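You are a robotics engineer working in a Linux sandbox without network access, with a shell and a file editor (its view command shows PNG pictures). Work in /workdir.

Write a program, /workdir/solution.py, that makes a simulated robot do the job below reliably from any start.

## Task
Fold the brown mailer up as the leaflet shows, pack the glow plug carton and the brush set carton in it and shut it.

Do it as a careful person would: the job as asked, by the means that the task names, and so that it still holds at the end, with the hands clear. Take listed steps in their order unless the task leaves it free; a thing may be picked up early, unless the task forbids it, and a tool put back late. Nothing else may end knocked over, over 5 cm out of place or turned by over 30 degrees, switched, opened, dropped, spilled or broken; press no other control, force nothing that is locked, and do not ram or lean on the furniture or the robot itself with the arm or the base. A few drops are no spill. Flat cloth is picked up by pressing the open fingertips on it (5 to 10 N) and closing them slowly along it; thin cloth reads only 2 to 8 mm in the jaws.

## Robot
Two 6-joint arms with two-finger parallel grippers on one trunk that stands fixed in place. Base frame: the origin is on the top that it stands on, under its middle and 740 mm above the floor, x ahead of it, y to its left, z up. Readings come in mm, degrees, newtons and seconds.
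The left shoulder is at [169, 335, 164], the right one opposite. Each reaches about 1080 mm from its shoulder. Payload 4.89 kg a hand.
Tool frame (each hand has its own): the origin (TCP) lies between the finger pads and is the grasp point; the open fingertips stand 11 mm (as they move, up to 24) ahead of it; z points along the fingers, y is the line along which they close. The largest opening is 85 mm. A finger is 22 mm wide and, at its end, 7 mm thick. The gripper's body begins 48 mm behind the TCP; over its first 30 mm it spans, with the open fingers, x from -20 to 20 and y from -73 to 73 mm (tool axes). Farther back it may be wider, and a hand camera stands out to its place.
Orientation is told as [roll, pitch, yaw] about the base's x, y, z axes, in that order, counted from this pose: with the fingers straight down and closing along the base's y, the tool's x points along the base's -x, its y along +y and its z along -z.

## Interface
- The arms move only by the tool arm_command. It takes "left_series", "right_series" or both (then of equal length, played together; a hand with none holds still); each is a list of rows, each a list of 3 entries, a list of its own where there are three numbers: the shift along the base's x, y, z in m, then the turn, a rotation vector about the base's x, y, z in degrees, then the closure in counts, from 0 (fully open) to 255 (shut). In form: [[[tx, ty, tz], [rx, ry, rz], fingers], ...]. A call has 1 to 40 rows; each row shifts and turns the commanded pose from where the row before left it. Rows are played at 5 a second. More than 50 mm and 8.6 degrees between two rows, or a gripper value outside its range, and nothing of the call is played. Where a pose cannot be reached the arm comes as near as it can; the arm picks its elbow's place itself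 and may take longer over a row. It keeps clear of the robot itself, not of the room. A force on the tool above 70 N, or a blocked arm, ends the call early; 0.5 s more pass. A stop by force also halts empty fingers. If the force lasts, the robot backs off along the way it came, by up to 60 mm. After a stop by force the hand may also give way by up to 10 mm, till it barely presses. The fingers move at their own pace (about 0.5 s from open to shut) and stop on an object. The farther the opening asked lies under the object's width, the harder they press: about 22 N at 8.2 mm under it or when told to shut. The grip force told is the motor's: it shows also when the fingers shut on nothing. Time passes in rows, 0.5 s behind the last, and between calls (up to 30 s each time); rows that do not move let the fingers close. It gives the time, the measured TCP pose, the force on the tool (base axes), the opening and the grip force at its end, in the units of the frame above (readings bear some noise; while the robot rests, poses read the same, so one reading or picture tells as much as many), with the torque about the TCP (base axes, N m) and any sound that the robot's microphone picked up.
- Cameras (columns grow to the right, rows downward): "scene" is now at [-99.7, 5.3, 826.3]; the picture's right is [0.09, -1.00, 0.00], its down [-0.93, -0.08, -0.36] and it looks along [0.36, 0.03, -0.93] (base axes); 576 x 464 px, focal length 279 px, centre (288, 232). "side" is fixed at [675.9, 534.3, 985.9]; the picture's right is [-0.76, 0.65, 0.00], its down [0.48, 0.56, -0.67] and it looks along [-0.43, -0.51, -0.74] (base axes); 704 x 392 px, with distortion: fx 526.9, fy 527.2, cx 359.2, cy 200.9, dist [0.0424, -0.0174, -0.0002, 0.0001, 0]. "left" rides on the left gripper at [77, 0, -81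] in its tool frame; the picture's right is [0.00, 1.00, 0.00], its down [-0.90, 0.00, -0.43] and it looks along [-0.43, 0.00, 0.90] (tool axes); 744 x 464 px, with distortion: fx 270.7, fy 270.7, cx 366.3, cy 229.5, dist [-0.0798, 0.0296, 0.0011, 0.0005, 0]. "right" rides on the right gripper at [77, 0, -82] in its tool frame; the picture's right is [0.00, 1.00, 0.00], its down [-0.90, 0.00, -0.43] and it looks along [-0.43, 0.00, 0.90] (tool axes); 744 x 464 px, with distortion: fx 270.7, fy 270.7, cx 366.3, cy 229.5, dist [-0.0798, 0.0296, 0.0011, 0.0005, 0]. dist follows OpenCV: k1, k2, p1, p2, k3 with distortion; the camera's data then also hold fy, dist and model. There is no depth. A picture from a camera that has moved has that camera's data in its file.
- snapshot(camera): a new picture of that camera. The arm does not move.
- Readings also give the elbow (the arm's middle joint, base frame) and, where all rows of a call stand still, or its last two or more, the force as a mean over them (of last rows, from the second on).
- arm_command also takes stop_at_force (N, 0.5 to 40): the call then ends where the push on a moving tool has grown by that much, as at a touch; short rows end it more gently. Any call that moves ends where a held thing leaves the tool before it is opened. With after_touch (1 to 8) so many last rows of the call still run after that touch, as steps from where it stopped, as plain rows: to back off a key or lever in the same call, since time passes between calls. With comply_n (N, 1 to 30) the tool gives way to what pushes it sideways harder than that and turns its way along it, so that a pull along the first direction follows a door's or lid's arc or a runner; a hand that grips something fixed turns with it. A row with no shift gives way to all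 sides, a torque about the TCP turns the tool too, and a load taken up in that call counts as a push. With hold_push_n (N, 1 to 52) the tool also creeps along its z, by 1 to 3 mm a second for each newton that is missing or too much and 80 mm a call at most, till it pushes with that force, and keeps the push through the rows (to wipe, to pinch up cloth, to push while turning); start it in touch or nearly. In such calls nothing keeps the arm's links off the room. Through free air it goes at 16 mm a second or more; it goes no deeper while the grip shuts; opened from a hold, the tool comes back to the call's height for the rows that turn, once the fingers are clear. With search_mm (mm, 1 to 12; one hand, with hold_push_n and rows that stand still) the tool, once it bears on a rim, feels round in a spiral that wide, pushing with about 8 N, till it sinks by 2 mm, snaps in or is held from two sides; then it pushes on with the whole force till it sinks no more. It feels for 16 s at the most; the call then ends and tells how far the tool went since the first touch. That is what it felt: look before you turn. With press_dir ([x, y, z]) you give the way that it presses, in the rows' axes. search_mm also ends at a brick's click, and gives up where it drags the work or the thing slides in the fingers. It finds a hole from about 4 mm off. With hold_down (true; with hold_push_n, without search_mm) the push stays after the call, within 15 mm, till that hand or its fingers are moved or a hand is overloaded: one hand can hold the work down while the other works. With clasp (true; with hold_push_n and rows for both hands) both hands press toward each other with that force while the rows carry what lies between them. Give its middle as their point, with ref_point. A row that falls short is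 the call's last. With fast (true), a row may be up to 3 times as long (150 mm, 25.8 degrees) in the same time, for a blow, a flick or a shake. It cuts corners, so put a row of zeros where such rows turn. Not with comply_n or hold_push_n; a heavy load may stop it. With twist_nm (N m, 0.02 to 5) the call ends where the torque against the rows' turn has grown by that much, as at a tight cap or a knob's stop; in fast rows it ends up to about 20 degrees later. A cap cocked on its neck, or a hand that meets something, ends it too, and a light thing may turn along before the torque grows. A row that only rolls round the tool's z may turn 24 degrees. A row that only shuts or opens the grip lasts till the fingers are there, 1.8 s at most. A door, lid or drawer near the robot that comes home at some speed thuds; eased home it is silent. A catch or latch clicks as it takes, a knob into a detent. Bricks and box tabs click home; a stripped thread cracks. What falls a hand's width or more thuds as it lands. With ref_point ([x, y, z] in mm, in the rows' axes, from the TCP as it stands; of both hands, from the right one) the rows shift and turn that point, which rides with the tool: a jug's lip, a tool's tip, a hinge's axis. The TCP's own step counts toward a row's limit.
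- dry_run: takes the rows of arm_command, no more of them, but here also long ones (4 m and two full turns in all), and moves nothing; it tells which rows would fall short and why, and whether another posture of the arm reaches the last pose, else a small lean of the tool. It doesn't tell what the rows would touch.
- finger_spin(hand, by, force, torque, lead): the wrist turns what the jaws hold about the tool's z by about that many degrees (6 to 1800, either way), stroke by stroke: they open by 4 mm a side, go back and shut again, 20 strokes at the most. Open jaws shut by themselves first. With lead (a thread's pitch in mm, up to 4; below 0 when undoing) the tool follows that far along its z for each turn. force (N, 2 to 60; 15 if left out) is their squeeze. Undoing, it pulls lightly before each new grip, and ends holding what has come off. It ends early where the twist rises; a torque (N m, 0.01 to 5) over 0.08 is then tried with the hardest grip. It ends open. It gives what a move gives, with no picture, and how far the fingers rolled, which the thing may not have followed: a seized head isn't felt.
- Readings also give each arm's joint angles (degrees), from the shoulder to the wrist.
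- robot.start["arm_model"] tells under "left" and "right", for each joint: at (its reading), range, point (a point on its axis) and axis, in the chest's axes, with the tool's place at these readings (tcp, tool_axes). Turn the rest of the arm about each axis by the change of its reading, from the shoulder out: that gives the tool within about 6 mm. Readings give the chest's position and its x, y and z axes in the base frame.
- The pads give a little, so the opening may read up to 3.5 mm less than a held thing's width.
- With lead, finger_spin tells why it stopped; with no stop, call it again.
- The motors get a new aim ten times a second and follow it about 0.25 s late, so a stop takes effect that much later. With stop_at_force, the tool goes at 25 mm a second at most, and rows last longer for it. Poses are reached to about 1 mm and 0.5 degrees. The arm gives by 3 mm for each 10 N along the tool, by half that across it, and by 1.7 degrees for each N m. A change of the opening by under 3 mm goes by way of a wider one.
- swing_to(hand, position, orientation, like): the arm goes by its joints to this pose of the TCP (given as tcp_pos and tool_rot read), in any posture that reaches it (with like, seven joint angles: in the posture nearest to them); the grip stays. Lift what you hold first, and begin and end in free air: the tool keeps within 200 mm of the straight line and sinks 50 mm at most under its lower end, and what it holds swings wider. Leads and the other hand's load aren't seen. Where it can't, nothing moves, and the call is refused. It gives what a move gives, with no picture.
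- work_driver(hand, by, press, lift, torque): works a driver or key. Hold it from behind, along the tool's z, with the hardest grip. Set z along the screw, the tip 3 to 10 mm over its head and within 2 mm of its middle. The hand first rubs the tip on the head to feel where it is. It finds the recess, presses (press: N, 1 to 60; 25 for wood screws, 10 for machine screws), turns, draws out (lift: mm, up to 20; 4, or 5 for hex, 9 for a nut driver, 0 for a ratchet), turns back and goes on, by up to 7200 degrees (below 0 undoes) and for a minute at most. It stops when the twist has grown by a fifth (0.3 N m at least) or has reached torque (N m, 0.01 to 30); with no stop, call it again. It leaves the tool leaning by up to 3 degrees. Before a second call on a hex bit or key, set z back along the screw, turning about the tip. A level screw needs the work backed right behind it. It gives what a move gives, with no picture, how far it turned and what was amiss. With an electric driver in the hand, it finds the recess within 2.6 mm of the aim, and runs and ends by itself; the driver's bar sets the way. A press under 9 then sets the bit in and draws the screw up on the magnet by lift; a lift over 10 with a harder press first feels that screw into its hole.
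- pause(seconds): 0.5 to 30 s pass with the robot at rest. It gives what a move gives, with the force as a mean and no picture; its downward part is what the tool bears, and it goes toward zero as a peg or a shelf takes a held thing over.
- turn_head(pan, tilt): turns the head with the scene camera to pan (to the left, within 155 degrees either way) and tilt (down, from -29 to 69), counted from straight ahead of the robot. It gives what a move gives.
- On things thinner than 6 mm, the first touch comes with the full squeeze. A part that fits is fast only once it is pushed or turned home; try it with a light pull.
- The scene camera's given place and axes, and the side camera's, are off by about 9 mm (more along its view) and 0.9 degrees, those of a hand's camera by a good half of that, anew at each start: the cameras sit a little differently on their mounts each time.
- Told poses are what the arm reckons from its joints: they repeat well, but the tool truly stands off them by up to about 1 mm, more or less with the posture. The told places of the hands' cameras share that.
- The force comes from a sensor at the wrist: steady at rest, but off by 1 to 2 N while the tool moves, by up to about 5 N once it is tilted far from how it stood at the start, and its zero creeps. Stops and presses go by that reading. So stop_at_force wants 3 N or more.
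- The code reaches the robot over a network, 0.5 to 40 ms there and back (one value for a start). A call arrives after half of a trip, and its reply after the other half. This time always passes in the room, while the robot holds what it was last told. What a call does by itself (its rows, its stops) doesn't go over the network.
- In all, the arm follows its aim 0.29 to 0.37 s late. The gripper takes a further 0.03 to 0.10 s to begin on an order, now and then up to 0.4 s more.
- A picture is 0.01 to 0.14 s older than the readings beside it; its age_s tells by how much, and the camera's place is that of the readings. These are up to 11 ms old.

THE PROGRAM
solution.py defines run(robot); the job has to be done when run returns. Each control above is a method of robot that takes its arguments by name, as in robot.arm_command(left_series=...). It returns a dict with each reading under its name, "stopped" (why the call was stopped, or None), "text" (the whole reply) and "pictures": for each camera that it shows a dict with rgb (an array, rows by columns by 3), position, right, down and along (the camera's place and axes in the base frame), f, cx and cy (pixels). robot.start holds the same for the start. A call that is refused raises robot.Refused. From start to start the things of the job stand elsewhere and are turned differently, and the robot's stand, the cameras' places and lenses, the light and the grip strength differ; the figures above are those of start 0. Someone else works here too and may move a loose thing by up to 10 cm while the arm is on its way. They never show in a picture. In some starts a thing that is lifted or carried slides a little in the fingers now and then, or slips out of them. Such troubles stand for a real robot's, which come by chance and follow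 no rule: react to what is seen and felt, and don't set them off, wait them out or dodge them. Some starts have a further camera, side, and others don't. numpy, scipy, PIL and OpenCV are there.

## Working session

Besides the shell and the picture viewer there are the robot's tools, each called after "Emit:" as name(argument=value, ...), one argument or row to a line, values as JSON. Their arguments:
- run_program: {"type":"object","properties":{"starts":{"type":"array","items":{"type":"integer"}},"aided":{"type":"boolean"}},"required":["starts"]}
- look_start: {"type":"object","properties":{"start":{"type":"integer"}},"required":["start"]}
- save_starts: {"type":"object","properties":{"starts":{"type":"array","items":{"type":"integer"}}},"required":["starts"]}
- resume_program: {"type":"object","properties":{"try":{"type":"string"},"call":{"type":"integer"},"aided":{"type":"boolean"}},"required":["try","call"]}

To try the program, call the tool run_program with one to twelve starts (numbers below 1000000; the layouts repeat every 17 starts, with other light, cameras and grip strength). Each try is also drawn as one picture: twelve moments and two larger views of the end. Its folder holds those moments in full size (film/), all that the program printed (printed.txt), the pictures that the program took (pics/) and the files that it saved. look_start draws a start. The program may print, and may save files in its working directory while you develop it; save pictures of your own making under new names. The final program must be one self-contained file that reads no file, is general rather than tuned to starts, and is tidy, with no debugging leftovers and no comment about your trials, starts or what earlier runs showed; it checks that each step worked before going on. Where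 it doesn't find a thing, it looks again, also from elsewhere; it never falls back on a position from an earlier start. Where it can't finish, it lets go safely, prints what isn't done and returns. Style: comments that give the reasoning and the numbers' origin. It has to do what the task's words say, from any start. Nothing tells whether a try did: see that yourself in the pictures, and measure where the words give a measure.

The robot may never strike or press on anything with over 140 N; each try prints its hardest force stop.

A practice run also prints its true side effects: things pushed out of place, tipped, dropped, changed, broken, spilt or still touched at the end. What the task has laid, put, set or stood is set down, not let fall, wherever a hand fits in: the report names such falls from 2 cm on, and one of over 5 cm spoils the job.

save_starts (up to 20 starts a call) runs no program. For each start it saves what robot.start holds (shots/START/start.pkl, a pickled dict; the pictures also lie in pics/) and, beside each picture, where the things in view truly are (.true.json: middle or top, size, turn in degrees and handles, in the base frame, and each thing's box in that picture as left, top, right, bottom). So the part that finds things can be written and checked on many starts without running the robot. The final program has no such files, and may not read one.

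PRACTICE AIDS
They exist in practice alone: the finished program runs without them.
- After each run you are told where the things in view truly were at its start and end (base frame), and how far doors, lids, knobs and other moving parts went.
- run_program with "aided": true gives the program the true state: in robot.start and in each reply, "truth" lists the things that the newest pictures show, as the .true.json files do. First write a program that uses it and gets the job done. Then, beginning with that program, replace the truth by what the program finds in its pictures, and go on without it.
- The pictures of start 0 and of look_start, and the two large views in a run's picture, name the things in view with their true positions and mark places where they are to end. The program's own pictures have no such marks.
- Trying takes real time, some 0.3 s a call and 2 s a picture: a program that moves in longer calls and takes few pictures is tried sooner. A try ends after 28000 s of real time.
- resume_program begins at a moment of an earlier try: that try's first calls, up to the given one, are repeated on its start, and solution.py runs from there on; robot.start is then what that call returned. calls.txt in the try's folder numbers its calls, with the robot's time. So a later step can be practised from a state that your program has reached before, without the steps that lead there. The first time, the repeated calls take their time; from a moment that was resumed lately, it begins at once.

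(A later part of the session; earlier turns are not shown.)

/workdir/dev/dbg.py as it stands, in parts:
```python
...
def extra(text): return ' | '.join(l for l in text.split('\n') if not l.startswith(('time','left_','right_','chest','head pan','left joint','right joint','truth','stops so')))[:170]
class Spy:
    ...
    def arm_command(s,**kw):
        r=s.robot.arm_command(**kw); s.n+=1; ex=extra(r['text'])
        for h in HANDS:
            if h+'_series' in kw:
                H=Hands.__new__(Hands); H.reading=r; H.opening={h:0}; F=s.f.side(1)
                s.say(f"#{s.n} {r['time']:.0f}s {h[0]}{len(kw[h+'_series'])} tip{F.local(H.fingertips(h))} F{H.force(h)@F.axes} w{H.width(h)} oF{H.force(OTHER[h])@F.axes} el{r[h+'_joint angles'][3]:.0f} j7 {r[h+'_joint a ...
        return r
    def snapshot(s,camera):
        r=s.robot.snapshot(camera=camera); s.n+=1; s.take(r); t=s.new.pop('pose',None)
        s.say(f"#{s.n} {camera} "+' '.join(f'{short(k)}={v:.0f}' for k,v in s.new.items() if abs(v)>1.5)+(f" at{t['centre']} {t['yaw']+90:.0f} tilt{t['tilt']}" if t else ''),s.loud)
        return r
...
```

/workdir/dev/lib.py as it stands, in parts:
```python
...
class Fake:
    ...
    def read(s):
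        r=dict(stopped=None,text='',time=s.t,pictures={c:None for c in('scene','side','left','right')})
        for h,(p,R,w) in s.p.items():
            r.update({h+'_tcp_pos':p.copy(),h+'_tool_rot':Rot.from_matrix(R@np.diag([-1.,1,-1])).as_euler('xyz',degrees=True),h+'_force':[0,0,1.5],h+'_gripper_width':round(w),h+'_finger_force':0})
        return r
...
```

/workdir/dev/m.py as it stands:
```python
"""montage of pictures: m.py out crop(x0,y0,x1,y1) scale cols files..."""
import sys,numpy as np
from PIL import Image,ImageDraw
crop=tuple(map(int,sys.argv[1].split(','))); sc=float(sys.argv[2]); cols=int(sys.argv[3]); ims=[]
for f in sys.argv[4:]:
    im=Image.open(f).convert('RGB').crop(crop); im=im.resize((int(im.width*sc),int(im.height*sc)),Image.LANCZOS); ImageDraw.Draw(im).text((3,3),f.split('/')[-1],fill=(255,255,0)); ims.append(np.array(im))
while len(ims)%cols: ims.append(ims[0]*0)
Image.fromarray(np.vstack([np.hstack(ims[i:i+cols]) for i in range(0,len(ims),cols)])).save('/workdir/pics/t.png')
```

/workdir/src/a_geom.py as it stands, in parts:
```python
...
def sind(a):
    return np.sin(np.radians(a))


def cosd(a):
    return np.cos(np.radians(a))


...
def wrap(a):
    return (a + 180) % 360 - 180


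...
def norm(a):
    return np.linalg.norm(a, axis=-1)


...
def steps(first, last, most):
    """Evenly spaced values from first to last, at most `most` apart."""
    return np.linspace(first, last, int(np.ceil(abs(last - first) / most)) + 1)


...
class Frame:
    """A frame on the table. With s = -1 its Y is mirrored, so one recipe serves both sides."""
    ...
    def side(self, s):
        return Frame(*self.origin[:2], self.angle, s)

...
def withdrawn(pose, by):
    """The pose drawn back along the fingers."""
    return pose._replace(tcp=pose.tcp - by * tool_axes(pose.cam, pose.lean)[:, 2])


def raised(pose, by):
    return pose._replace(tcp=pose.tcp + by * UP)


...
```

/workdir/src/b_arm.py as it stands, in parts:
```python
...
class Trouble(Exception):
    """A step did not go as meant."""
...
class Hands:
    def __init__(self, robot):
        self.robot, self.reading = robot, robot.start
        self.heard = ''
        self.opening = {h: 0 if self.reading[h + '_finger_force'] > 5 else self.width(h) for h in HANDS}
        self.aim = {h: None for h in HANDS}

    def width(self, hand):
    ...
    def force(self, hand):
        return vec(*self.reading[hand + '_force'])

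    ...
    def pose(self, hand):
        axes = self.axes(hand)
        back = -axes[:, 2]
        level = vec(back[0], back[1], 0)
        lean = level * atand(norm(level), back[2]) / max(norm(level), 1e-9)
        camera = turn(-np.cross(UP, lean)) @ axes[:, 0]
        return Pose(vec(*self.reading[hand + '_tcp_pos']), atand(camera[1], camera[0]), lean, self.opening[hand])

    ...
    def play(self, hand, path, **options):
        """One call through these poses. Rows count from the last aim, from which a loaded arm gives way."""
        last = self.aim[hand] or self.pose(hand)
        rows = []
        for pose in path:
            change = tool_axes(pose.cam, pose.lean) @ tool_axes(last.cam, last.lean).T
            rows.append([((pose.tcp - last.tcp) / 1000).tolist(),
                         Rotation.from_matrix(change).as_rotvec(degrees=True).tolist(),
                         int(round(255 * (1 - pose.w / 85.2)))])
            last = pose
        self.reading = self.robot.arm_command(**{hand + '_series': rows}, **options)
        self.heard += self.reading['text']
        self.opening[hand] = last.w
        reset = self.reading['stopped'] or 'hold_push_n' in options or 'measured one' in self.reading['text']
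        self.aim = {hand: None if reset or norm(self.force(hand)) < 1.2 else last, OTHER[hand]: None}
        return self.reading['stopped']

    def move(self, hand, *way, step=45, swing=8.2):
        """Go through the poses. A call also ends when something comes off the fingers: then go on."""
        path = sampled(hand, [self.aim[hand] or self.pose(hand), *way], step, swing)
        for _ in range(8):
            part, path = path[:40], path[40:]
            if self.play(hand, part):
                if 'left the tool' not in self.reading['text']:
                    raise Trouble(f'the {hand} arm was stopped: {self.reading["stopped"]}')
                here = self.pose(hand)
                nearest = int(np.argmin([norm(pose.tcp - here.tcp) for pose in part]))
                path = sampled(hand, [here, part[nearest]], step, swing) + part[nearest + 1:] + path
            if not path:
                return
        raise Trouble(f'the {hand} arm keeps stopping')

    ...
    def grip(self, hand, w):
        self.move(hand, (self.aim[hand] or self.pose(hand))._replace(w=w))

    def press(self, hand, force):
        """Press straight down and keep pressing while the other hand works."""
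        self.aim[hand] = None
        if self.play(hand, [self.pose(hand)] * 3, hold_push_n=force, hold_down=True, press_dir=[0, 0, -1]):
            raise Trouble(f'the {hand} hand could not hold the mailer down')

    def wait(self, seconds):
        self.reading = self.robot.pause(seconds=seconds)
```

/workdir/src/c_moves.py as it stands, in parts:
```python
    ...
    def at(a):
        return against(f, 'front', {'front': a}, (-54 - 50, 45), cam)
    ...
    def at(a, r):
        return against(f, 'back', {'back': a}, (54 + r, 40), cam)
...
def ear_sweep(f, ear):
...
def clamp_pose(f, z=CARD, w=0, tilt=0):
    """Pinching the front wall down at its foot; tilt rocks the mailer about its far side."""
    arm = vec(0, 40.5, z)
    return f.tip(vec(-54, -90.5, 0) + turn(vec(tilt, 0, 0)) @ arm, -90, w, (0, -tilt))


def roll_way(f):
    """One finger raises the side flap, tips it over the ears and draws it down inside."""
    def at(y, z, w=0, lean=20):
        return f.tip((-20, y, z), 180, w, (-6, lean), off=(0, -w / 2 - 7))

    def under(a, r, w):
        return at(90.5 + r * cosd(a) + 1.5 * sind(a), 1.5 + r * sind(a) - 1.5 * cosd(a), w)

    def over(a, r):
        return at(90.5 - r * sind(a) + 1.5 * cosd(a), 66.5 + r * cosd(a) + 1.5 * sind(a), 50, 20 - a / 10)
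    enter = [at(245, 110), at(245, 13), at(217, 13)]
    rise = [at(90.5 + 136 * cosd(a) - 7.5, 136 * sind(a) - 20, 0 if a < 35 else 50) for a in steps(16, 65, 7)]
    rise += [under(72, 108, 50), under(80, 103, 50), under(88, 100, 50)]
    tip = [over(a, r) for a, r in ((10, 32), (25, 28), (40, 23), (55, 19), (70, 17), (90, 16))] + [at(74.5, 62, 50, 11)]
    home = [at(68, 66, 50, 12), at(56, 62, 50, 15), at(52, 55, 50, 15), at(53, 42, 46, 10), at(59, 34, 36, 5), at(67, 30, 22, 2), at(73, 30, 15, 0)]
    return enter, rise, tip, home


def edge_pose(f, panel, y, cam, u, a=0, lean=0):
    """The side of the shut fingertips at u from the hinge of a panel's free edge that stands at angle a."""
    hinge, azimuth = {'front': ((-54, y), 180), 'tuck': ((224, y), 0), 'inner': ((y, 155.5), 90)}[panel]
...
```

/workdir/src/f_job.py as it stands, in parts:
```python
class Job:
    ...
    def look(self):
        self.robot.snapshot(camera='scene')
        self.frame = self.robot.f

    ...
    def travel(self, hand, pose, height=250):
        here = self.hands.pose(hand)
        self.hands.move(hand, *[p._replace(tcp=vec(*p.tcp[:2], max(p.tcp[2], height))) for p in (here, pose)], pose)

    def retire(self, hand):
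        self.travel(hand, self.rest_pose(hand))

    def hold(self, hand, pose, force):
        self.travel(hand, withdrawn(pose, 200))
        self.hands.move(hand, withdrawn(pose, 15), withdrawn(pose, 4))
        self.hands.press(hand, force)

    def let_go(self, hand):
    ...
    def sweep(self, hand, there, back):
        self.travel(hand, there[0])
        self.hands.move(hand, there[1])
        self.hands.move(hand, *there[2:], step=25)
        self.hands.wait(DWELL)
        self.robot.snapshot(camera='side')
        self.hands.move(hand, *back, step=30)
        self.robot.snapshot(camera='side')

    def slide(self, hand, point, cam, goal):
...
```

```bash
cd /workdir; python3 - <<'E'
import re
p='src/b_arm.py'; s=open(p).read()
s=s.replace("""        self.aim = {h: None for h in HANDS}
""","""        self.aim = {h: self.pose(h) for h in HANDS}
""")
s=s.replace("last = self.aim[hand] or self.pose(hand)","last = self.aim[hand]")
s=s.replace("""        reset = self.reading['stopped'] or 'hold_push_n' in options or 'measured one' in self.reading['text']
        self.aim = {hand: None if reset or norm(self.force(hand)) < 1.2 else last, OTHER[hand]: None}
""","""        reset = self.reading['stopped'] or 'measured one' in self.reading['text']
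        self.aim[hand] = self.pose(hand) if reset else last
""")
s=s.replace("[self.aim[hand] or self.pose(hand), ","[self.aim[hand], ").replace("(self.aim[hand] or self.pose(hand))._replace","self.aim[hand]._replace")
s=s[:s.index("    def press(self")]+'''    def settle(self, hand):
        """For a hand in free air: count from where it is, which takes out any lasting lag."""
        self.aim[hand] = self.pose(hand)

'''+s[s.index("    def wait(self"):]
open(p,'w').write(s)
p='src/c_moves.py'; s=open(p).read()
s=s.replace("""at(67, 30, 22, 2), at(73, 30, 15, 0)]
    return enter, rise, tip, home
""","""at(67, 30, 25, 2)]
    home += [lock_pose(f, 32, 25, 20), lock_pose(f, 30, 25)]
    return enter, rise, tip, home


def lock_pose(f, z, w, lean=35, y=87.3):
    \"\"\"Astride the side wall, leaning so far that the palm meets its top before the fingertips meet the base.\"\"\"
    return f.tip((-21 + 1.5 * lean, y, z), 180, w, (-lean, 0))
""")
open(p,'w').write(s)
p='src/f_job.py'; s=open(p).read()
s=s.replace("""        here = self.hands.pose(hand)
        self.hands.move(hand, *[p""","""        self.hands.settle(hand)
        here = self.hands.pose(hand)
        self.hands.move(hand, *[p""")
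s=s.replace("""        self.hands.move(hand, withdrawn(pose, 15), withdrawn(pose, 4))
        self.hands.press(hand, force)
""","""        self.hands.move(hand, withdrawn(pose, 15), withdrawn(pose, 4), raised(pose, -force / 3))
""")
s=s.replace("""        self.robot.snapshot(camera='side')
        self.hands.move(hand, *back, step=30)
        self.robot.snapshot(camera='side')
""","""        self.look()
        self.hands.move(hand, *back, step=30)
        self.look()
""")
s+='''
    def clamp(self, hand, s, goal):
        f, hands = self.frame.side(s), self.hands
        self.travel(hand, clamp_pose(f, 90, 40))
        hands.move(hand, clamp_pose(f, 8, 40), step=30)
        hands.grip(hand, 0)
        turned = wrap(goal.angle - f.angle)
        frames = [Frame(*(f.origin + (goal.origin - f.origin) * t)[:2], f.angle + turned * t, s) for t in steps(0, 1, 0.125)]
        hands.move(hand, *[clamp_pose(g, 8) for g in frames], step=25, swing=6)
        self.frame = goal

    def close_side(self, hand, s):
        hands, holder, f = self.hands, OTHER[hand], self.frame.side(s)
        hands.move(holder, clamp_pose(f, -2), step=4)
        for ear in ('back ear', 'front ear'):
            self.sweep(hand, *ear_sweep(f, ear))
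        enter, rise, tip, home = roll_way(f)
        hands.move(holder, clamp_pose(f, 8), clamp_pose(f, 8, 0, 8), step=4, swing=2)
        self.look()
        self.travel(hand, enter[0])
        hands.move(hand, *enter[1:], step=20)
        hands.move(holder, clamp_pose(f, 8), clamp_pose(f, -4), step=4, swing=2)
        self.look()
        hands.move(hand, *rise, step=20)
        self.look()
        hands.move(hand, *tip, step=10)
        self.look()
        hands.move(hand, *home, step=10, swing=5)
        self.look()
        hands.heard = ''
        hands.move(hand, lock_pose(f, 22, 16), lock_pose(f, 8, 16), step=4)
        self.look()
        hands.grip(hand, 0)
        self.look()
        hands.move(hand, lock_pose(f, 2, 0), step=2)
        self.look()
        print('clicks', hands.heard.count('click'))
        hands.move(hand, lock_pose(f, 16, 0), lock_pose(f, 16, 30), lock_pose(f, 45, 30, 15), lock_pose(f, 100, 30, 6))
        self.look()
'''
open(p,'w').write(s)
E
cat > solution.py <<'E'
import sys; sys.path.insert(0,'/workdir/dev')
from dbg import *
def run(robot):
    robot=Spy(robot); j=Job(robot); j.look(); H=j.hands; f=j.frame
    j.retire('left')
    H.grip('right',40); H.move('right',raised(H.pose('right'),110)); j.retire('right'); j.look()
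    robot.show=True
    j.clamp('left',-1,Frame(235,50,35)); j.look()
    j.close_side('right',-1)
    j.retire('right')
    H.move('left',clamp_pose(j.frame.side(-1),8),clamp_pose(j.frame.side(-1),8,40),clamp_pose(j.frame.side(-1),110,40)); j.retire('left'); j.look()
E
tail -1 runs/046_start12/calls.txt
```

```text
179 314.0 s snapshot
```

Emit:
resume_program(
  try="046_start12",
  call=179,
  aided=true,
)

```text
start 12: the program ran to its end; ended at 415 s after 54 calls; force stops 0; side effects: none; picture: runs/047_start12/film.png
truly, at the start (base frame, mm): brown mailer middle [168.0, 50.0, 2.0], turned -101.0 degrees; glow plug carton middle [295.0, 311.0, 9.0], turned -126.0 degrees; brown mailer inside top [172.0, 50.0, 3.0], turned -101.0 degrees; brush set carton middle [22.0, -226.0, 10.0], turned -38.0 degrees; leaflet middle [571.0, 148.0, 133.0], turned -87.0 degrees; pen pot middle [710.0, 500.0, 49.0], turned -90.0 degrees; brown mailer tuck flap middle [416.0, 2.0, 2.0], turned to -0.0 degrees (shut 90.0, open 0.0); brown mailer lid middle [337.0, 18.0, 2.0], turned to -0.0 degrees (shut 90.0, open 0.0); brown mailer right lid wing middle [317.0, -84.0, 2.0], turned to 0.0 degrees (shut 90.0, open 0.0); brown mailer left lid wing middle [356.0, 119.0, 2.0], turned to 0.0 degrees (shut 90.0, open 0.0); brown mailer left inner wall middle [206.0, 241.0, 2.0], turned to 0.0 degrees (shut 90.0, open 0.0); notebook middle [660.0, -320.0, 7.0], turned -102.0 degrees
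truly, at the end (base frame, mm): brown mailer middle [232.0, 76.0, 2.0], turned -57.0 degrees; glow plug carton middle [295.0, 311.0, 9.0], turned -126.0 degrees; brown mailer inside top [235.0, 78.0, 3.0], turned -57.0 degrees; brush set carton middle [22.0, -226.0, 10.0], turned -38.0 degrees; brown mailer left lid wing middle [223.0, 194.0, 119.0], turned to 9.7 degrees (shut 90.0, open 0.0); brown mailer tuck flap middle [265.0, 98.0, 185.0], turned to 63.5 degrees (shut 90.0, open 0.0); brown mailer lid middle [284.0, 110.0, 119.0], turned to 0.2 degrees (shut 90.0, open 0.0); brown mailer left wall top middle [183.0, 149.0, 67.0], turned to 87.5 degrees (shut 90.0, open 0.0); brown mailer left outer wall middle [182.0, 152.0, 34.0], turned to 89.6 degrees (shut 90.0, open 0.0); brown mailer back wall middle [279.0, 107.0, 34.0], turned to 86.0 degrees (shut 90.0, open 0.0); brown mailer right lid wing middle [341.0, 23.0, 119.0], turned to -0.5 degrees (shut 90.0, open 0.0); brown mailer left front ear middle [158.0, 132.0, 33.0], turned to 89.5 degrees (shut 90.0, open 0.0); brown mailer right inner wall middle [290.0, -13.0, 77.0], turned to 36.3 degrees (shut 90.0, open 0.0); leaflet middle [571.0, 148.0, 133.0], turned -87.0 degrees; brown mailer front wall middle [186.0, 46.0, 34.0], turned to 88.9 degrees (shut 90.0, open 0.0); brown mailer right back ear middle [307.0, 20.0, 34.0], turned to 88.5 degrees (shut 90.0, open 0.0)
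truly, parts that move: brown mailer tuck flap turns from 90 (shut) to 0 (open) degrees: -0 at the start, -0 to 78.8 on the way, 63.5 at the end; brown mailer lid turns from 90 (shut) to 0 (open) degrees: -0 at the start, -0 to 2.1 on the way, 0.2 at the end; brown mailer right lid wing turns from 90 (shut) to 0 (open) degrees: 0 at the start, -0.6 to 0.2 on the way, -0.5 at the end; brown mailer left lid wing turns from 90 (shut) to 0 (open) degrees: 0 at the start, 0 to 9.8 on the way, 9.7 at the end; brown mailer left inner wall turns from 90 (shut) to 0 (open) degrees: 0 at the start, 0 to 107.4 on the way, 91.9 at the end; brown mailer left outer wall turns from 90 (shut) to 0 (open) degrees: 89.8 at the start, 89.6 to 89.8 on the way, 89.6 at the end; brown mailer left wall top turns from 90 (shut) to 0 (open) degrees: 69.7 at the start, 69.7 to 88.9 on the way, 87.5 at the end; brown mailer left front ear turns from 90 (shut) to 0 (open) degrees: 89.5 at the start, 89.5 to 89.5 on the way, 89.5 at the end
l137 j7 -10 
#34 scene fe+=90 i-=6 front=90 t-=10 i+=91 o+=90 t+=88 o-=83 fe-=92 be-=89 back=86 at[236.0, 50.0, 2.0] 35 tilt0
#35 383s r7 tip[ -19.6 -105.3   60.5] F[ 2.1  0.1 10.5] w51.2 oF[-0.3  5.6 25.4] el137 j7 -1 
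#36 scene t-=98 fe+=90 front=90 fe-=92 o-=88 i-=11 i+=91 o+=90 be-=90 t+=88 back=86 at[236.0, 50.0, 2.0] 35 tilt0
#37 385s r13 tip[ -2.6 -80.5  34.3] F[-2.4  0.4  0. ] w43.6 oF[2.4 0.1 1.6] el139 j7 10 stopped in row 12 (right hand): the held thing left the tool; the commanded pose is now the measured one
#38 388s r5 tip[ 24.3 -83.2  33.8] F[-3.5  1.7  1.9] w49.6 oF[ 3.3  0.4 -0.6] el145 j7 10 stopped in row 5 (right hand): the held thing left the tool; the commanded pose is now the measured one
#39 389s r2 tip[ 26.8 -85.8  33.4] F[-7.4  5.3  6.5] w50.8 oF[ 5.8 -4.4 -0.2] el145 j7 10 
#40 scene i-=64 t-=98 o-=89 fe-=89 fe+=90 be-=89 front=90 i+=91 o+=90 t+=88 back=86 at[251.0, 54.0, 3.0] 44 tilt1
#41 391s r6 tip[  0.9 -82.4  26. ] F[-0.3  2.2 43.8] w56.0 oF[ 3.  -2.2  0.4] el145 j7 9 
#42 scene i-=64 o-=89 fe-=89 t-=98 be-=89 fe+=90 front=90 i+=91 o+=90 t+=88 back=86 at[249.0, 54.0, 3.0] 43 tilt1
#43 397s r1 tip[  3.6 -84.1  25.8] F[-2.3  3.7 42.2] w56.0 oF[ 3.3 -2.9  1. ] el145 j7 10 
#44 scene i-=64 o-=89 fe-=89 t-=98 be-=89 fe+=90 front=90 i+=91 o+=90 t+=88 back=86 at[250.0, 53.0, 3.0] 43 tilt1
#45 398s r4 tip[  3.5 -83.   25.7] F[-3.4  5.1 53.4] w56.4 oF[ 3.6 -2.4  2.1] el145 j7 10 
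#46 scene i-=64 o-=89 fe-=89 t-=98 be-=89 fe+=90 front=90 i+=91 o+=90 t+=88 back=86 at[250.0, 53.0, 3.0] 43 tilt1
clicks 0
#47 405s r7 tip[-15.  -79.5  41. ] F[-4.5 -1.  13.7] w40.8 oF[ 1.5  2.3 -2.7] el140 j7 10 stopped in row 7 (right hand): the held thing left the tool; the commanded pose is now the measured one
#48 406s r4 tip[-32.3 -77.2  80.2] F[ 0.  -0.6  2.8] w30.4 oF[-0.1  1.2 -1.5] el132 j7 10 stopped in row 4 (right hand): the held thing left the tool; the commanded pose is now the measured one
#49 408s r2 tip[-36.8 -76.6  98.7] F[ 0.1  0.2 -0.1] w30.4 oF[-0.1  0.1 -0.4] el129 j7 9 
#50 scene fe+=90 i-=37 front=89 i+=92 o+=90 t+=88 fe-=89 t-=58 o-=51 be-=89 at[249.0, 45.0, 6.0] 37 tilt2
#51 410s r11 tip[-166.5 -305.6  256.9] F[0.6 0.4 0.1] w0.0 oF[-0.4  0.5 -0.4] el124 j7 -93 
#52 412s l5 tip[-48.7  37.4 122.1] F[-0.2  0.5  0.2] w40.0 oF[0.3 0.5 0.4] el131 j7 0 
#53 415s l11 tip[194.  173.5 256.9] F[-1.4  0.4  0.4] w0.0 oF[0.3 0.5 0.4] el124 j7 -94 
#54 scene w+=10 tuck=64 t+=88 o+=90 i+=92 back=86 fe+=90 t-=57 i-=36 at[232.0, 76.0, 2.0] 33 tilt0
```

```bash
cd /workdir; head -40 runs/047_start12/log.txt | cut -c1-200
```

```text
#1 scene front=90 t+=88 fe-=-6 fe+=90 i+=91 o+=90 w+=10 back=84 be-=-9 lid=2 tuck=78 at[237.0, -52.0, 2.0] -37 tilt0
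#2 317s l13 tip[-161.5  318.8  256.8] F[-0.2 -0.4  0.5] w0.0 oF[-1.2 -2.2 25. ] el124 j7 -94 
#3 318s r1 tip[-55.2 -47.8   0.8] F[-1.5 -2.2 12.8] w42.8 oF[-0.6 -0.2  0.4] el142 j7 0 
#4 320s r3 tip[-55.2 -49.1 101.7] F[ 0.1 -0.5 -0.1] w40.0 oF[-1.   0.1  0.2] el134 j7 0 
#5 323s r11 tip[ 198.8 -160.1  257.3] F[-0.5 -0.   0. ] w0.0 oF[ 0.1 -0.1 -0.2] el124 j7 -93 
#6 scene tuck=78 lid=2 be-=-9 back=84 w+=10 t+=88 fe-=-6 at[241.0, -54.0, 2.0] -37 tilt0
#7 326s l12 tip[-54.4  49.8  90.8] F[-0.5 -0.4  1.5] w40.0 oF[-0.5  0.4  0.4] el126 j7 -78 
#8 327s l3 tip[-54.   50.4   8.7] F[-0.6  0.1  0.5] w40.0 oF[-0.3  0.3  0.5] el132 j7 -78 
#9 328s l1 tip[-54.2  50.4   6.9] F[-0.8  0.7  0.6] w2.8 oF[-0.2  0.1  0.2] el132 j7 -78 
#10 333s l17 tip[-132.1   43.6    8.6] F[ 0.5  0.3 -0.4] w2.8 oF[-0.2  0.5  0.1] el141 j7 -2 
#11 scene fe+=90 front=90 i+=91 o+=90 t+=88 back=84 w+=10 fe-=-6 tuck=79 be-=-9 at[235.0, 50.0, 3.0] 35 tilt0
#12 334s l3 tip[-54.1  50.5   6.7] F[-0.2  6.1 24.3] w2.8 oF[0.3 0.  0.1] el141 j7 -2 
#13 338s r14 tip[  72.9 -196.2   76.8] F[0.8 1.3 0.3] w0.0 oF[-0.7  5.4 24.7] el134 j7 -33 
#14 339s r2 tip[  93.1 -150.2   28.5] F[0.7 0.8 0.5] w0.0 oF[-0.7  5.5 25.3] el135 j7 -23 
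#15 343s r17 tip[ 27.2 -56.5  30.7] F[-0.1  0.4  0.1] w0.0 oF[-0.8  4.5 23.8] el145 j7 -9 
#16 pause {'seconds': 6}
#17 scene be-=151 fe+=90 front=90 i+=91 o+=90 t+=88 back=86 fe-=-6 lid=2 at[236.0, 49.0, 2.0] 35 tilt0
#18 352s r7 tip[   2.4 -155.5   80.2] F[ 0.7  1.2 -0.7] w0.0 oF[-0.   2.7 21.4] el145 j7 -34 
#19 scene fe+=90 front=90 i+=91 o+=90 t+=88 fe-=-6 be-=89 back=86 at[236.0, 49.0, 2.0] 35 tilt0
#20 354s r11 tip[-101.4 -178.4   91.5] F[0.1 0.9 0.6] w0.0 oF[-0.5  3.  23.4] el148 j7 -32 
#21 356s r2 tip[ -92.6 -149.1   28. ] F[0.7 0.7 0.7] w0.0 oF[-0.4  2.2 21.8] el154 j7 -24 
#22 360s r17 tip[-24.7 -57.7  29.4] F[ 1.1 -0.5 -0.3] w0.0 oF[-0.3  3.1 23.3] el143 j7 -2 
#23 pause {'seconds': 6}
#24 scene fe-=156 fe+=90 front=90 i+=91 be-=89 o+=90 t+=88 back=86 lid=2 at[236.0, 49.0, 2.0] 35 tilt0
#25 368s r7 tip[ -30.9 -139.5   91.7] F[ 0.3  0.9 -0.5] w0.0 oF[ 0.2  2.8 22.7] el141 j7 -17 
#26 scene fe+=90 front=90 i+=91 o+=90 t+=88 fe-=92 be-=89 back=86 at[236.0, 49.0, 2.0] 35 tilt0
#27 371s l7 tip[-54.2  53.4  14.2] F[-1.  -0.3 -0.4] w2.8 oF[ 0.5  0.7 -0.2] el147 j7 -2 
#28 scene fe+=90 front=90 i+=91 o+=90 t+=88 fe-=92 be-=89 back=86 at[235.0, 51.0, 17.0] 35 tilt8
#29 373s r10 tip[ -20.5 -252.5  108.3] F[0.1 0.4 0.4] w0.0 oF[-0.7  0.   0.3] el134 j7 -31 
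#30 375s r7 tip[ -20.1 -225.5   11.4] F[ 0.5 -4.1  0.3] w0.0 oF[-0.6  3.8 -0.4] el143 j7 -27 
#31 378s l7 tip[-54.5  49.7   5.9] F[-0.5  7.2 27.7] w2.8 oF[-0.  -0.2 -0.6] el142 j7 -2 
#32 scene fe+=90 i-=6 front=90 i+=91 o+=90 t+=88 t-=7 o-=12 back=86 fe-=92 w+=10 be-=89 at[235.0, 50.0, 2.0] 35 tilt0
#33 380s r11 tip[ -19.  -126.    91.2] F[ 0.5 -0.3  0.5] w50.0 oF[-0.5  6.3 26.6] el137 j7 -10 
#34 scene fe+=90 i-=6 front=90 t-=10 i+=91 o+=90 t+=88 o-=83 fe-=92 be-=89 back=86 at[236.0, 50.0, 2.0] 35 tilt0
#35 383s r7 tip[ -19.6 -105.3   60.5] F[ 2.1  0.1 10.5] w51.2 oF[-0.3  5.6 25.4] el137 j7 -1 
#36 scene t-=98 fe+=90 front=90 fe-=92 o-=88 i-=11 i+=91 o+=90 be-=90 t+=88 back=86 at[236.0, 50.0, 2.0] 35 tilt0
#37 385s r13 tip[ -2.6 -80.5  34.3] F[-2.4  0.4  0. ] w43.6 oF[2.4 0.1 1.6] el139 j7 10 stopped in row 12 (right hand): the held thing left the tool; the commanded pose is now the measured one
#38 388s r5 tip[ 24.3 -83.2  33.8] F[-3.5  1.7  1.9] w49.6 oF[ 3.3  0.4 -0.6] el145 j7 10 stopped in row 5 (right hand): the held thing left the tool; the commanded pose is now the measured one
#39 389s r2 tip[ 26.8 -85.8  33.4] F[-7.4  5.3  6.5] w50.8 oF[ 5.8 -4.4 -0.2] el145 j7 10 
#40 scene i-=64 t-=98 o-=89 fe-=89 fe+=90 be-=89 front=90 i+=91 o+=90 t+=88 back=86 at[251.0, 54.0, 3.0] 44 tilt1
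```

View /workdir/runs/047_start12/film.png

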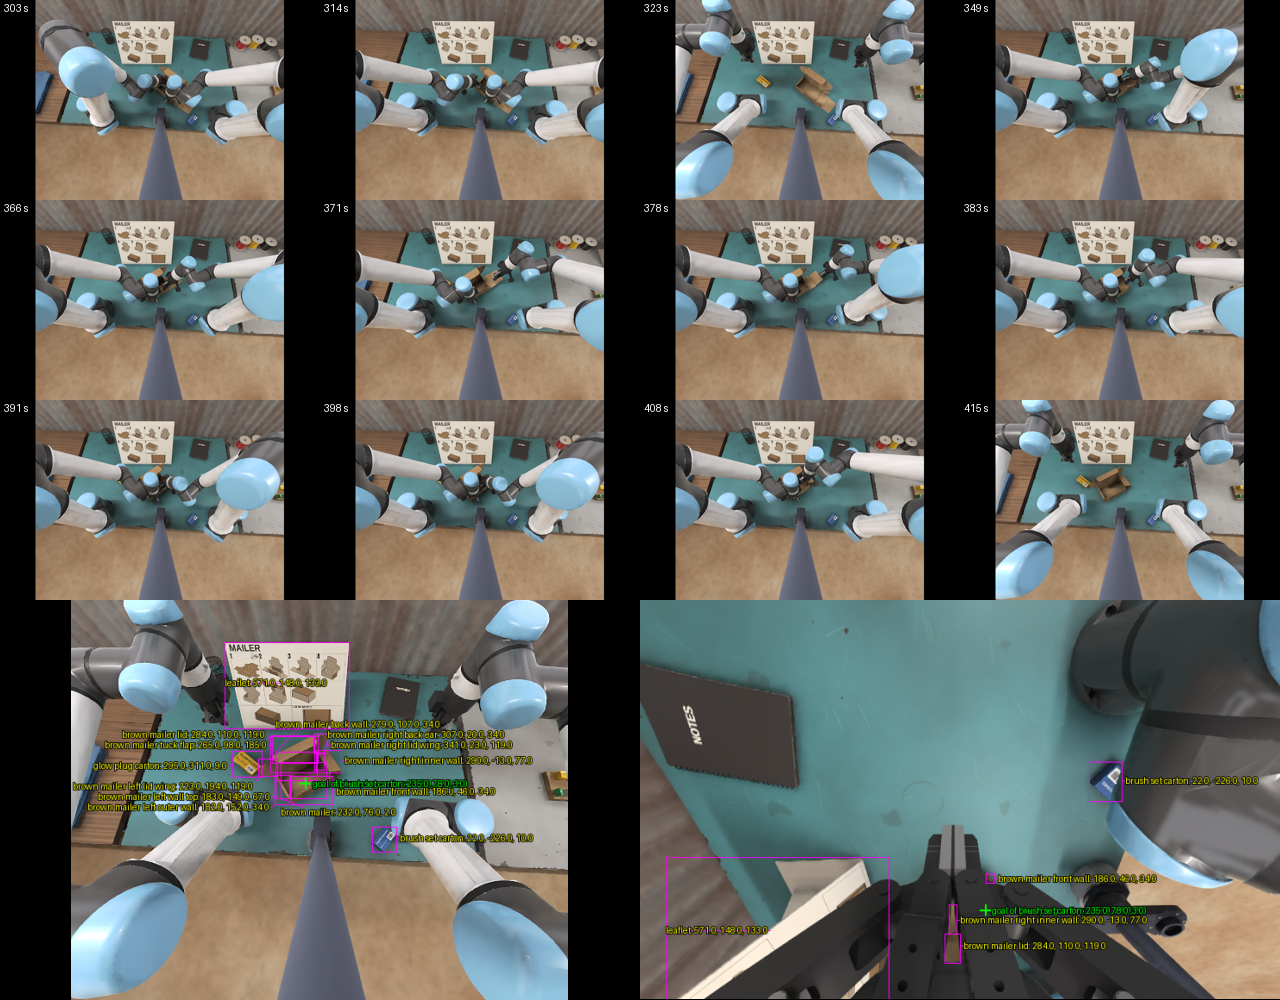

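```bash
cd /workdir; cat > solution.py <<'E'
import sys; sys.path.insert(0,'/workdir/dev')
from dbg import *
def run(robot):
    robot=Spy(robot); j=Job(robot); j.look(); H=j.hands; f=j.frame.side(-1); robot.show=True
    enter, rise, tip, home = roll_way(f)
    H.opening['right']=50; H.settle('right')
    for p in home[:6]:
        H.move('right',p,step=10); j.look(); robot.snapshot(camera='right'); 
    robot.snapshot(camera='left'); robot.snapshot(camera='side')
E
```

```text
(no output)
```

Emit:
resume_program(
  try="047_start12",
  call=215,
  aided=true,
)

```text
start 12: the program ran to its end; ended at 391 s after 21 calls; force stops 0; side effects: post box front is still touched; post box right inner is still touched; picture: runs/048_start12/film.png
truly, at the start (base frame, mm): brown mailer middle [168.0, 50.0, 2.0], turned -101.0 degrees; glow plug carton middle [295.0, 311.0, 9.0], turned -126.0 degrees; brown mailer inside top [172.0, 50.0, 3.0], turned -101.0 degrees; brush set carton middle [22.0, -226.0, 10.0], turned -38.0 degrees; leaflet middle [571.0, 148.0, 133.0], turned -87.0 degrees; pen pot middle [710.0, 500.0, 49.0], turned -90.0 degrees; brown mailer tuck flap middle [416.0, 2.0, 2.0], turned to -0.0 degrees (shut 90.0, open 0.0); brown mailer lid middle [337.0, 18.0, 2.0], turned to -0.0 degrees (shut 90.0, open 0.0); brown mailer right lid wing middle [317.0, -84.0, 2.0], turned to 0.0 degrees (shut 90.0, open 0.0); brown mailer left lid wing middle [356.0, 119.0, 2.0], turned to 0.0 degrees (shut 90.0, open 0.0); brown mailer left inner wall middle [206.0, 241.0, 2.0], turned to 0.0 degrees (shut 90.0, open 0.0); notebook middle [660.0, -320.0, 7.0], turned -102.0 degrees
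truly, at the end (base frame, mm): brown mailer middle [237.0, 47.0, 2.0], turned -56.0 degrees; glow plug carton middle [295.0, 311.0, 9.0], turned -126.0 degrees; brown mailer inside top [240.0, 49.0, 3.0], turned -56.0 degrees; brush set carton middle [22.0, -226.0, 10.0], turned -38.0 degrees; brown mailer right front ear middle [261.0, -43.0, 33.0], turned to 89.4 degrees (shut 90.0, open 0.0); brown mailer right wall top middle [286.0, -27.0, 66.0], turned to 98.3 degrees (shut 90.0, open 0.0); brown mailer right inner wall middle [277.0, -12.0, 37.0], turned to 57.1 degrees (shut 90.0, open 0.0); brown mailer right outer wall middle [288.0, -29.0, 35.0], turned to 89.0 degrees (shut 90.0, open 0.0); brown mailer front wall middle [192.0, 16.0, 34.0], turned to 90.2 degrees (shut 90.0, open 0.0); brown mailer left inner wall middle [189.0, 116.0, 35.0], turned to 91.4 degrees (shut 90.0, open 0.0); brown mailer left outer wall middle [185.0, 122.0, 35.0], turned to 89.6 degrees (shut 90.0, open 0.0); brown mailer left wall top middle [187.0, 119.0, 67.0], turned to 87.9 degrees (shut 90.0, open 0.0); brown mailer left back ear middle [214.0, 137.0, 35.0], turned to 89.4 degrees (shut 90.0, open 0.0); brown mailer right lid wing middle [345.0, -5.0, 120.0], turned to -0.6 degrees (shut 90.0, open 0.0); brown mailer back wall middle [283.0, 78.0, 35.0], turned to 86.0 degrees (shut 90.0, open 0.0); brown mailer lid middle [286.0, 80.0, 120.0], turned to 1.6 degrees (shut 90.0, open 0.0)
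truly, parts that move: brown mailer tuck flap turns from 90 (shut) to 0 (open) degrees: -0 at the start, -0 to 78.8 on the way, 78.7 at the end; brown mailer lid turns from 90 (shut) to 0 (open) degrees: -0 at the start, -0 to 2 on the way, 1.6 at the end; brown mailer right lid wing turns from 90 (shut) to 0 (open) degrees: 0 at the start, -0.6 to 0.2 on the way, -0.6 at the end; brown mailer left lid wing turns from 90 (shut) to 0 (open) degrees: 0 at the start, 0 to 9.8 on the way, 9.7 at the end; brown mailer left inner wall turns from 90 (shut) to 0 (open) degrees: 0 at the start, 0 to 91.4 on the way, 91.4 at the end; brown mailer front wall turns from 90 (shut) to 0 (open) degrees: 90.1 at the start, 90.1 to 90.4 on the way, 90.2 at the end; brown mailer left wall top turns from 90 (shut) to 0 (open) degrees: 88.2 at the start, 87.9 to 88.2 on the way, 87.9 at the end; brown mailer right front ear turns from 90 (shut) to 0 (open) degrees: -6 at the start, -6 to 155.9 on the way, 89.4 at the end
#1 scene t-=98 fe+=90 front=90 fe-=92 o-=88 i-=11 i+=91 o+=90 be-=90 t+=88 back=86 at[236.0, 50.0, 2.0] 35 tilt0
#2 384s r1 tip[-19.6 -98.6  59.1] F[0.4 1.9 9.8] w53.2 oF[-0.4  5.4 25.7] el137 j7 0 
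#3 scene t-=98 fe+=90 fe-=92 o-=88 front=90 i-=12 i+=91 o+=90 be-=89 t+=88 back=86 at[236.0, 50.0, 2.0] 35 tilt0
#4 right t-=98 fe+=90 fe-=92 o-=88 front=90 i-=12 i+=91 o+=90 be-=89 t+=88 be+=89 at[236.0, 50.0, 2.0] 35 tilt0
#5 386s r2 tip[-19.  -86.2  53.4] F[3.3 1.4 6.1] w54.8 oF[-1.2  5.3 26.5] el138 j7 0 
#6 scene t-=98 fe-=91 o-=88 fe+=90 i-=11 front=90 i+=91 be-=89 o+=90 t+=88 be+=89 at[236.0, 50.0, 2.0] 35 tilt0
#7 right t-=98 fe-=91 o-=88 fe+=90 i-=11 front=90 i+=91 be-=89 o+=90 t+=88 be+=89 at[236.0, 50.0, 2.0] 35 tilt0
#8 387s r1 tip[-18.7 -81.4  47.1] F[2.9 6.1 9.7] w56.8 oF[-0.5  3.  24.6] el138 j7 1 
#9 scene t-=98 fe-=89 i-=18 o-=88 fe+=90 front=90 be-=89 i+=91 o+=90 t+=88 be+=89 at[236.0, 49.0, 2.0] 35 tilt0
#10 right t-=98 fe-=89 i-=18 o-=88 fe+=90 front=90 be-=89 i+=91 o+=90 t+=88 be+=89 at[236.0, 49.0, 2.0] 35 tilt0
#11 389s r1 tip[-18.3 -79.   37.9] F[3.7 8.8 8.3] w54.0 oF[-1.   0.9 23.8] el137 j7 5 
#12 scene t-=98 fe-=89 i-=49 o-=89 fe+=90 front=90 be-=89 i+=91 o+=90 t+=88 be+=89 at[236.0, 48.0, 2.0] 35 tilt0
#13 right t-=98 fe-=89 i-=49 o-=89 fe+=90 front=90 be-=89 i+=91 o+=90 t+=88 be+=89 at[236.0, 48.0, 2.0] 35 tilt0
#14 390s r1 tip[-18.4 -79.1  33.5] F[3.6 8.8 6.3] w54.4 oF[-1.1 -0.1 23.6] el135 j7 7 
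#15 scene fe-=89 t-=98 i-=52 o-=89 fe+=90 front=90 be-=89 i+=91 o+=90 t+=88 be+=89 at[237.0, 47.0, 2.0] 34 tilt0
#16 right fe-=89 t-=98 i-=52 o-=89 fe+=90 front=90 be-=89 i+=91 o+=90 t+=88 be+=89 at[237.0, 47.0, 2.0] 34 tilt0
#17 391s r1 tip[-17.2 -80.4  32.2] F[ 4.5 11.2  6.5] w54.8 oF[-1.6 -1.2 23.1] el135 j7 9 
#18 scene fe-=89 t-=98 i-=57 o-=89 fe+=90 front=90 be-=89 i+=91 o+=90 t+=88 be+=89 at[237.0, 47.0, 2.0] 34 tilt0
#19 right fe-=89 t-=98 i-=57 o-=89 fe+=90 front=90 be-=89 i+=91 o+=90 t+=88 be+=89 at[237.0, 47.0, 2.0] 34 tilt0
#20 left fe-=89 t-=98 i-=57 o-=89 front=90 be-=89 i+=91 o+=90 t+=88 be+=89 back=86 at[237.0, 47.0, 2.0] 34 tilt0
#21 side fe-=89 t-=98 i-=57 o-=89 front=90 i+=91 o+=90 t+=88 be+=89 back=86 lid=2 at[237.0, 47.0, 2.0] 34 tilt0
```

```bash
cd /workdir; ls runs/048_start12/pics | grep png | tr '\n' ' '; python3 dev/m.py 130,150,610,464 1.3 2 $(ls runs/048_start12/pics/*right.png)
```

```text
264_scene.png 265_scene.png 267_scene.png 268_right.png 270_scene.png 271_right.png 273_scene.png 274_right.png 276_scene.png 277_right.png 279_scene.png 280_right.png 282_scene.png 283_right.png 284_left.png 285_side.png 
```

View /workdir/pics/t.png

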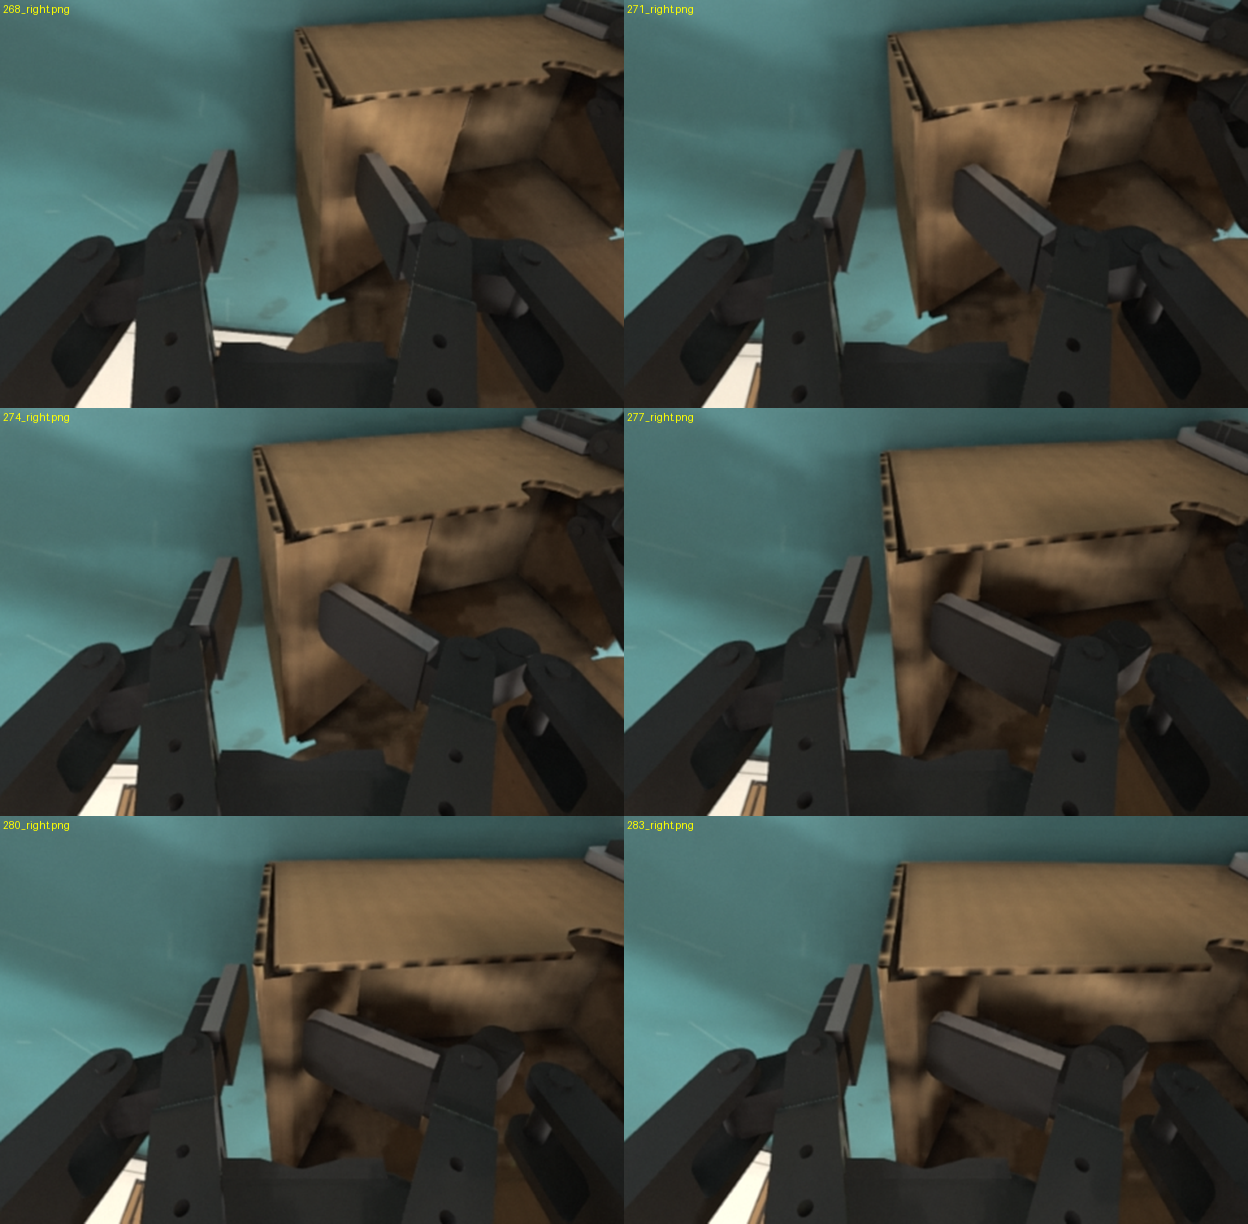

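```bash
cd /workdir; python3 - <<'E'
p='src/c_moves.py'; s=open(p).read()
a=s.index("def roll_way"); b=s.index("def lock_pose")
s=s[:a]+'''def roll_way(f):
    """One finger raises the side flap, tips it over the ears and draws it down inside, the other
    backing the wall. It keeps its place on the card: dragged inwards, a fingertip folds up."""
    def at(y, z, w=30, lean=20, back=7):
        return f.tip((-20, y, z), 180, w, (-6, lean), off=(0, -w / 2 - back))

    def about(y, z, a, r):
        """The spot r from the hinge (y, z) on the outside of card that stands at angle a."""
        return y + r * cosd(a) + 1.5 * sind(a), z + r * sind(a) - 1.5 * cosd(a)
    enter = [at(245, 110, 0), at(245, 13, 0), at(219, 13, 0)]
    rise = [at(83 + 136 * cosd(a), 136 * sind(a) - 20, 0 if a < 35 else 30) for a in steps(16, 65, 7)]
    rise += [at(*about(90.5, 1.5, a, r)) for a, r in ((72, 108), (80, 103), (88, 100))]
    tip = [at(*about(90.5, 66.5, a, 34), 30, 29 - a / 10) for a in steps(100, 160, 15)]
    tip += [at(*about(84, 67, a, 20.5), w, lean, 0)
            for a, w, lean in ((170, 30, 12), (185, 30, 12), (200, 30, 11), (215, 26, 9), (230, 22, 7), (245, 18, 4))]
    home = [lock_pose(f, 44, 18, 6, 85), lock_pose(f, 36, 18, 20, 85), lock_pose(f, 26, 18, 35, 85)]
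    return enter, rise, tip, home


'''+s[b:]
open(p,'w').write(s)
p='src/b_arm.py'; s=open(p).read()
s=s.replace("""        reset = self.reading['stopped'] or 'measured one' in self.reading['text']
        self.aim[hand] = self.pose(hand) if reset else last
        return self.reading['stopped']
""","""        self.aim[hand] = last
        stopped = self.reading['stopped']
        if stopped or 'measured one' in self.reading['text']:
            # Both arms now count from where they stand, so a hand that was pressing must press anew.
            pressed, self.aim = self.aim[OTHER[hand]], {h: self.pose(h) for h in HANDS}
            if norm(pressed.tcp - self.aim[OTHER[hand]].tcp) > 2.5:
                self.play(OTHER[hand], [pressed])
        return stopped
""")
s=s.replace("""            if self.play(hand, part):
                if 'left the tool' not in self.reading['text']:
                    raise Trouble(f'the {hand} arm was stopped: {self.reading["stopped"]}')
""","""            stopped = self.play(hand, part)
            if stopped:
                if 'left the tool' not in stopped:
                    raise Trouble(f'the {hand} arm was stopped: {stopped}')
""")
open(p,'w').write(s)
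p='src/f_job.py'; s=open(p).read()
s=s.replace("lock_pose(f, 22, 16), lock_pose(f, 8, 16), step=4","lock_pose(f, 8, 18, 35, 86), step=4")
s=s.replace("""        hands.grip(hand, 0)
        self.look()
        hands.move(hand, lock_pose(f, 2, 0), step=2)""","""        hands.move(hand, lock_pose(f, 8, 0))
        self.look()
        hands.move(hand, lock_pose(f, 2, 0), step=2)""")
s=s.replace("""        for ear in ('back ear', 'front ear'):
            self.sweep(hand, *ear_sweep(f, ear))
        enter,""","""        for ear in ('back ear', 'front ear'):
            self.sweep(hand, *ear_sweep(f, ear))
        self.roll(hand, s)

    def roll(self, hand, s):
        hands, holder, f = self.hands, OTHER[hand], self.frame.side(s)
        enter,""")
s=s.replace("""        hands.move(hand, *tip, step=10)
        self.look()
""","""        for part in (tip[:4], tip[4:7], tip[7:]):
            hands.move(hand, *part, step=10)
            self.look()
""")
open(p,'w').write(s)
p='dev/dbg.py'; s=open(p).read()
s=s.replace("r=s.robot.arm_command(**kw); s.n+=1; ex=extra(r['text'])","r=s.robot.arm_command(**kw); s.n+=1; ex=extra(r['text']).replace('; the commanded pose is now the measured one','')+(f' [{r[\"stopped\"]}]' if r['stopped'] else '')")
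open(p,'w').write(s)
E
cat > solution.py <<'E'
import sys; sys.path.insert(0,'/workdir/dev')
from dbg import *
def run(robot):
    robot=Spy(robot); j=Job(robot); j.look(); H=j.hands; f=j.frame
    robot.show=True
    H.aim['left']=clamp_pose(f.side(-1),-2)
    j.roll('right',-1)
    j.retire('right')
    H.move('left',clamp_pose(j.frame.side(-1),8),clamp_pose(j.frame.side(-1),8,40),clamp_pose(j.frame.side(-1),110,40)); j.retire('left'); j.look()
E
sed -n '200,207p' runs/047_start12/calls.txt
```

```text
200 355.6 s arm_command
201 359.8 s arm_command
202 366.3 s pause
203 366.3 s snapshot
204 368.4 s arm_command
205 368.4 s snapshot
206 370.6 s arm_command
207 370.6 s snapshot
```

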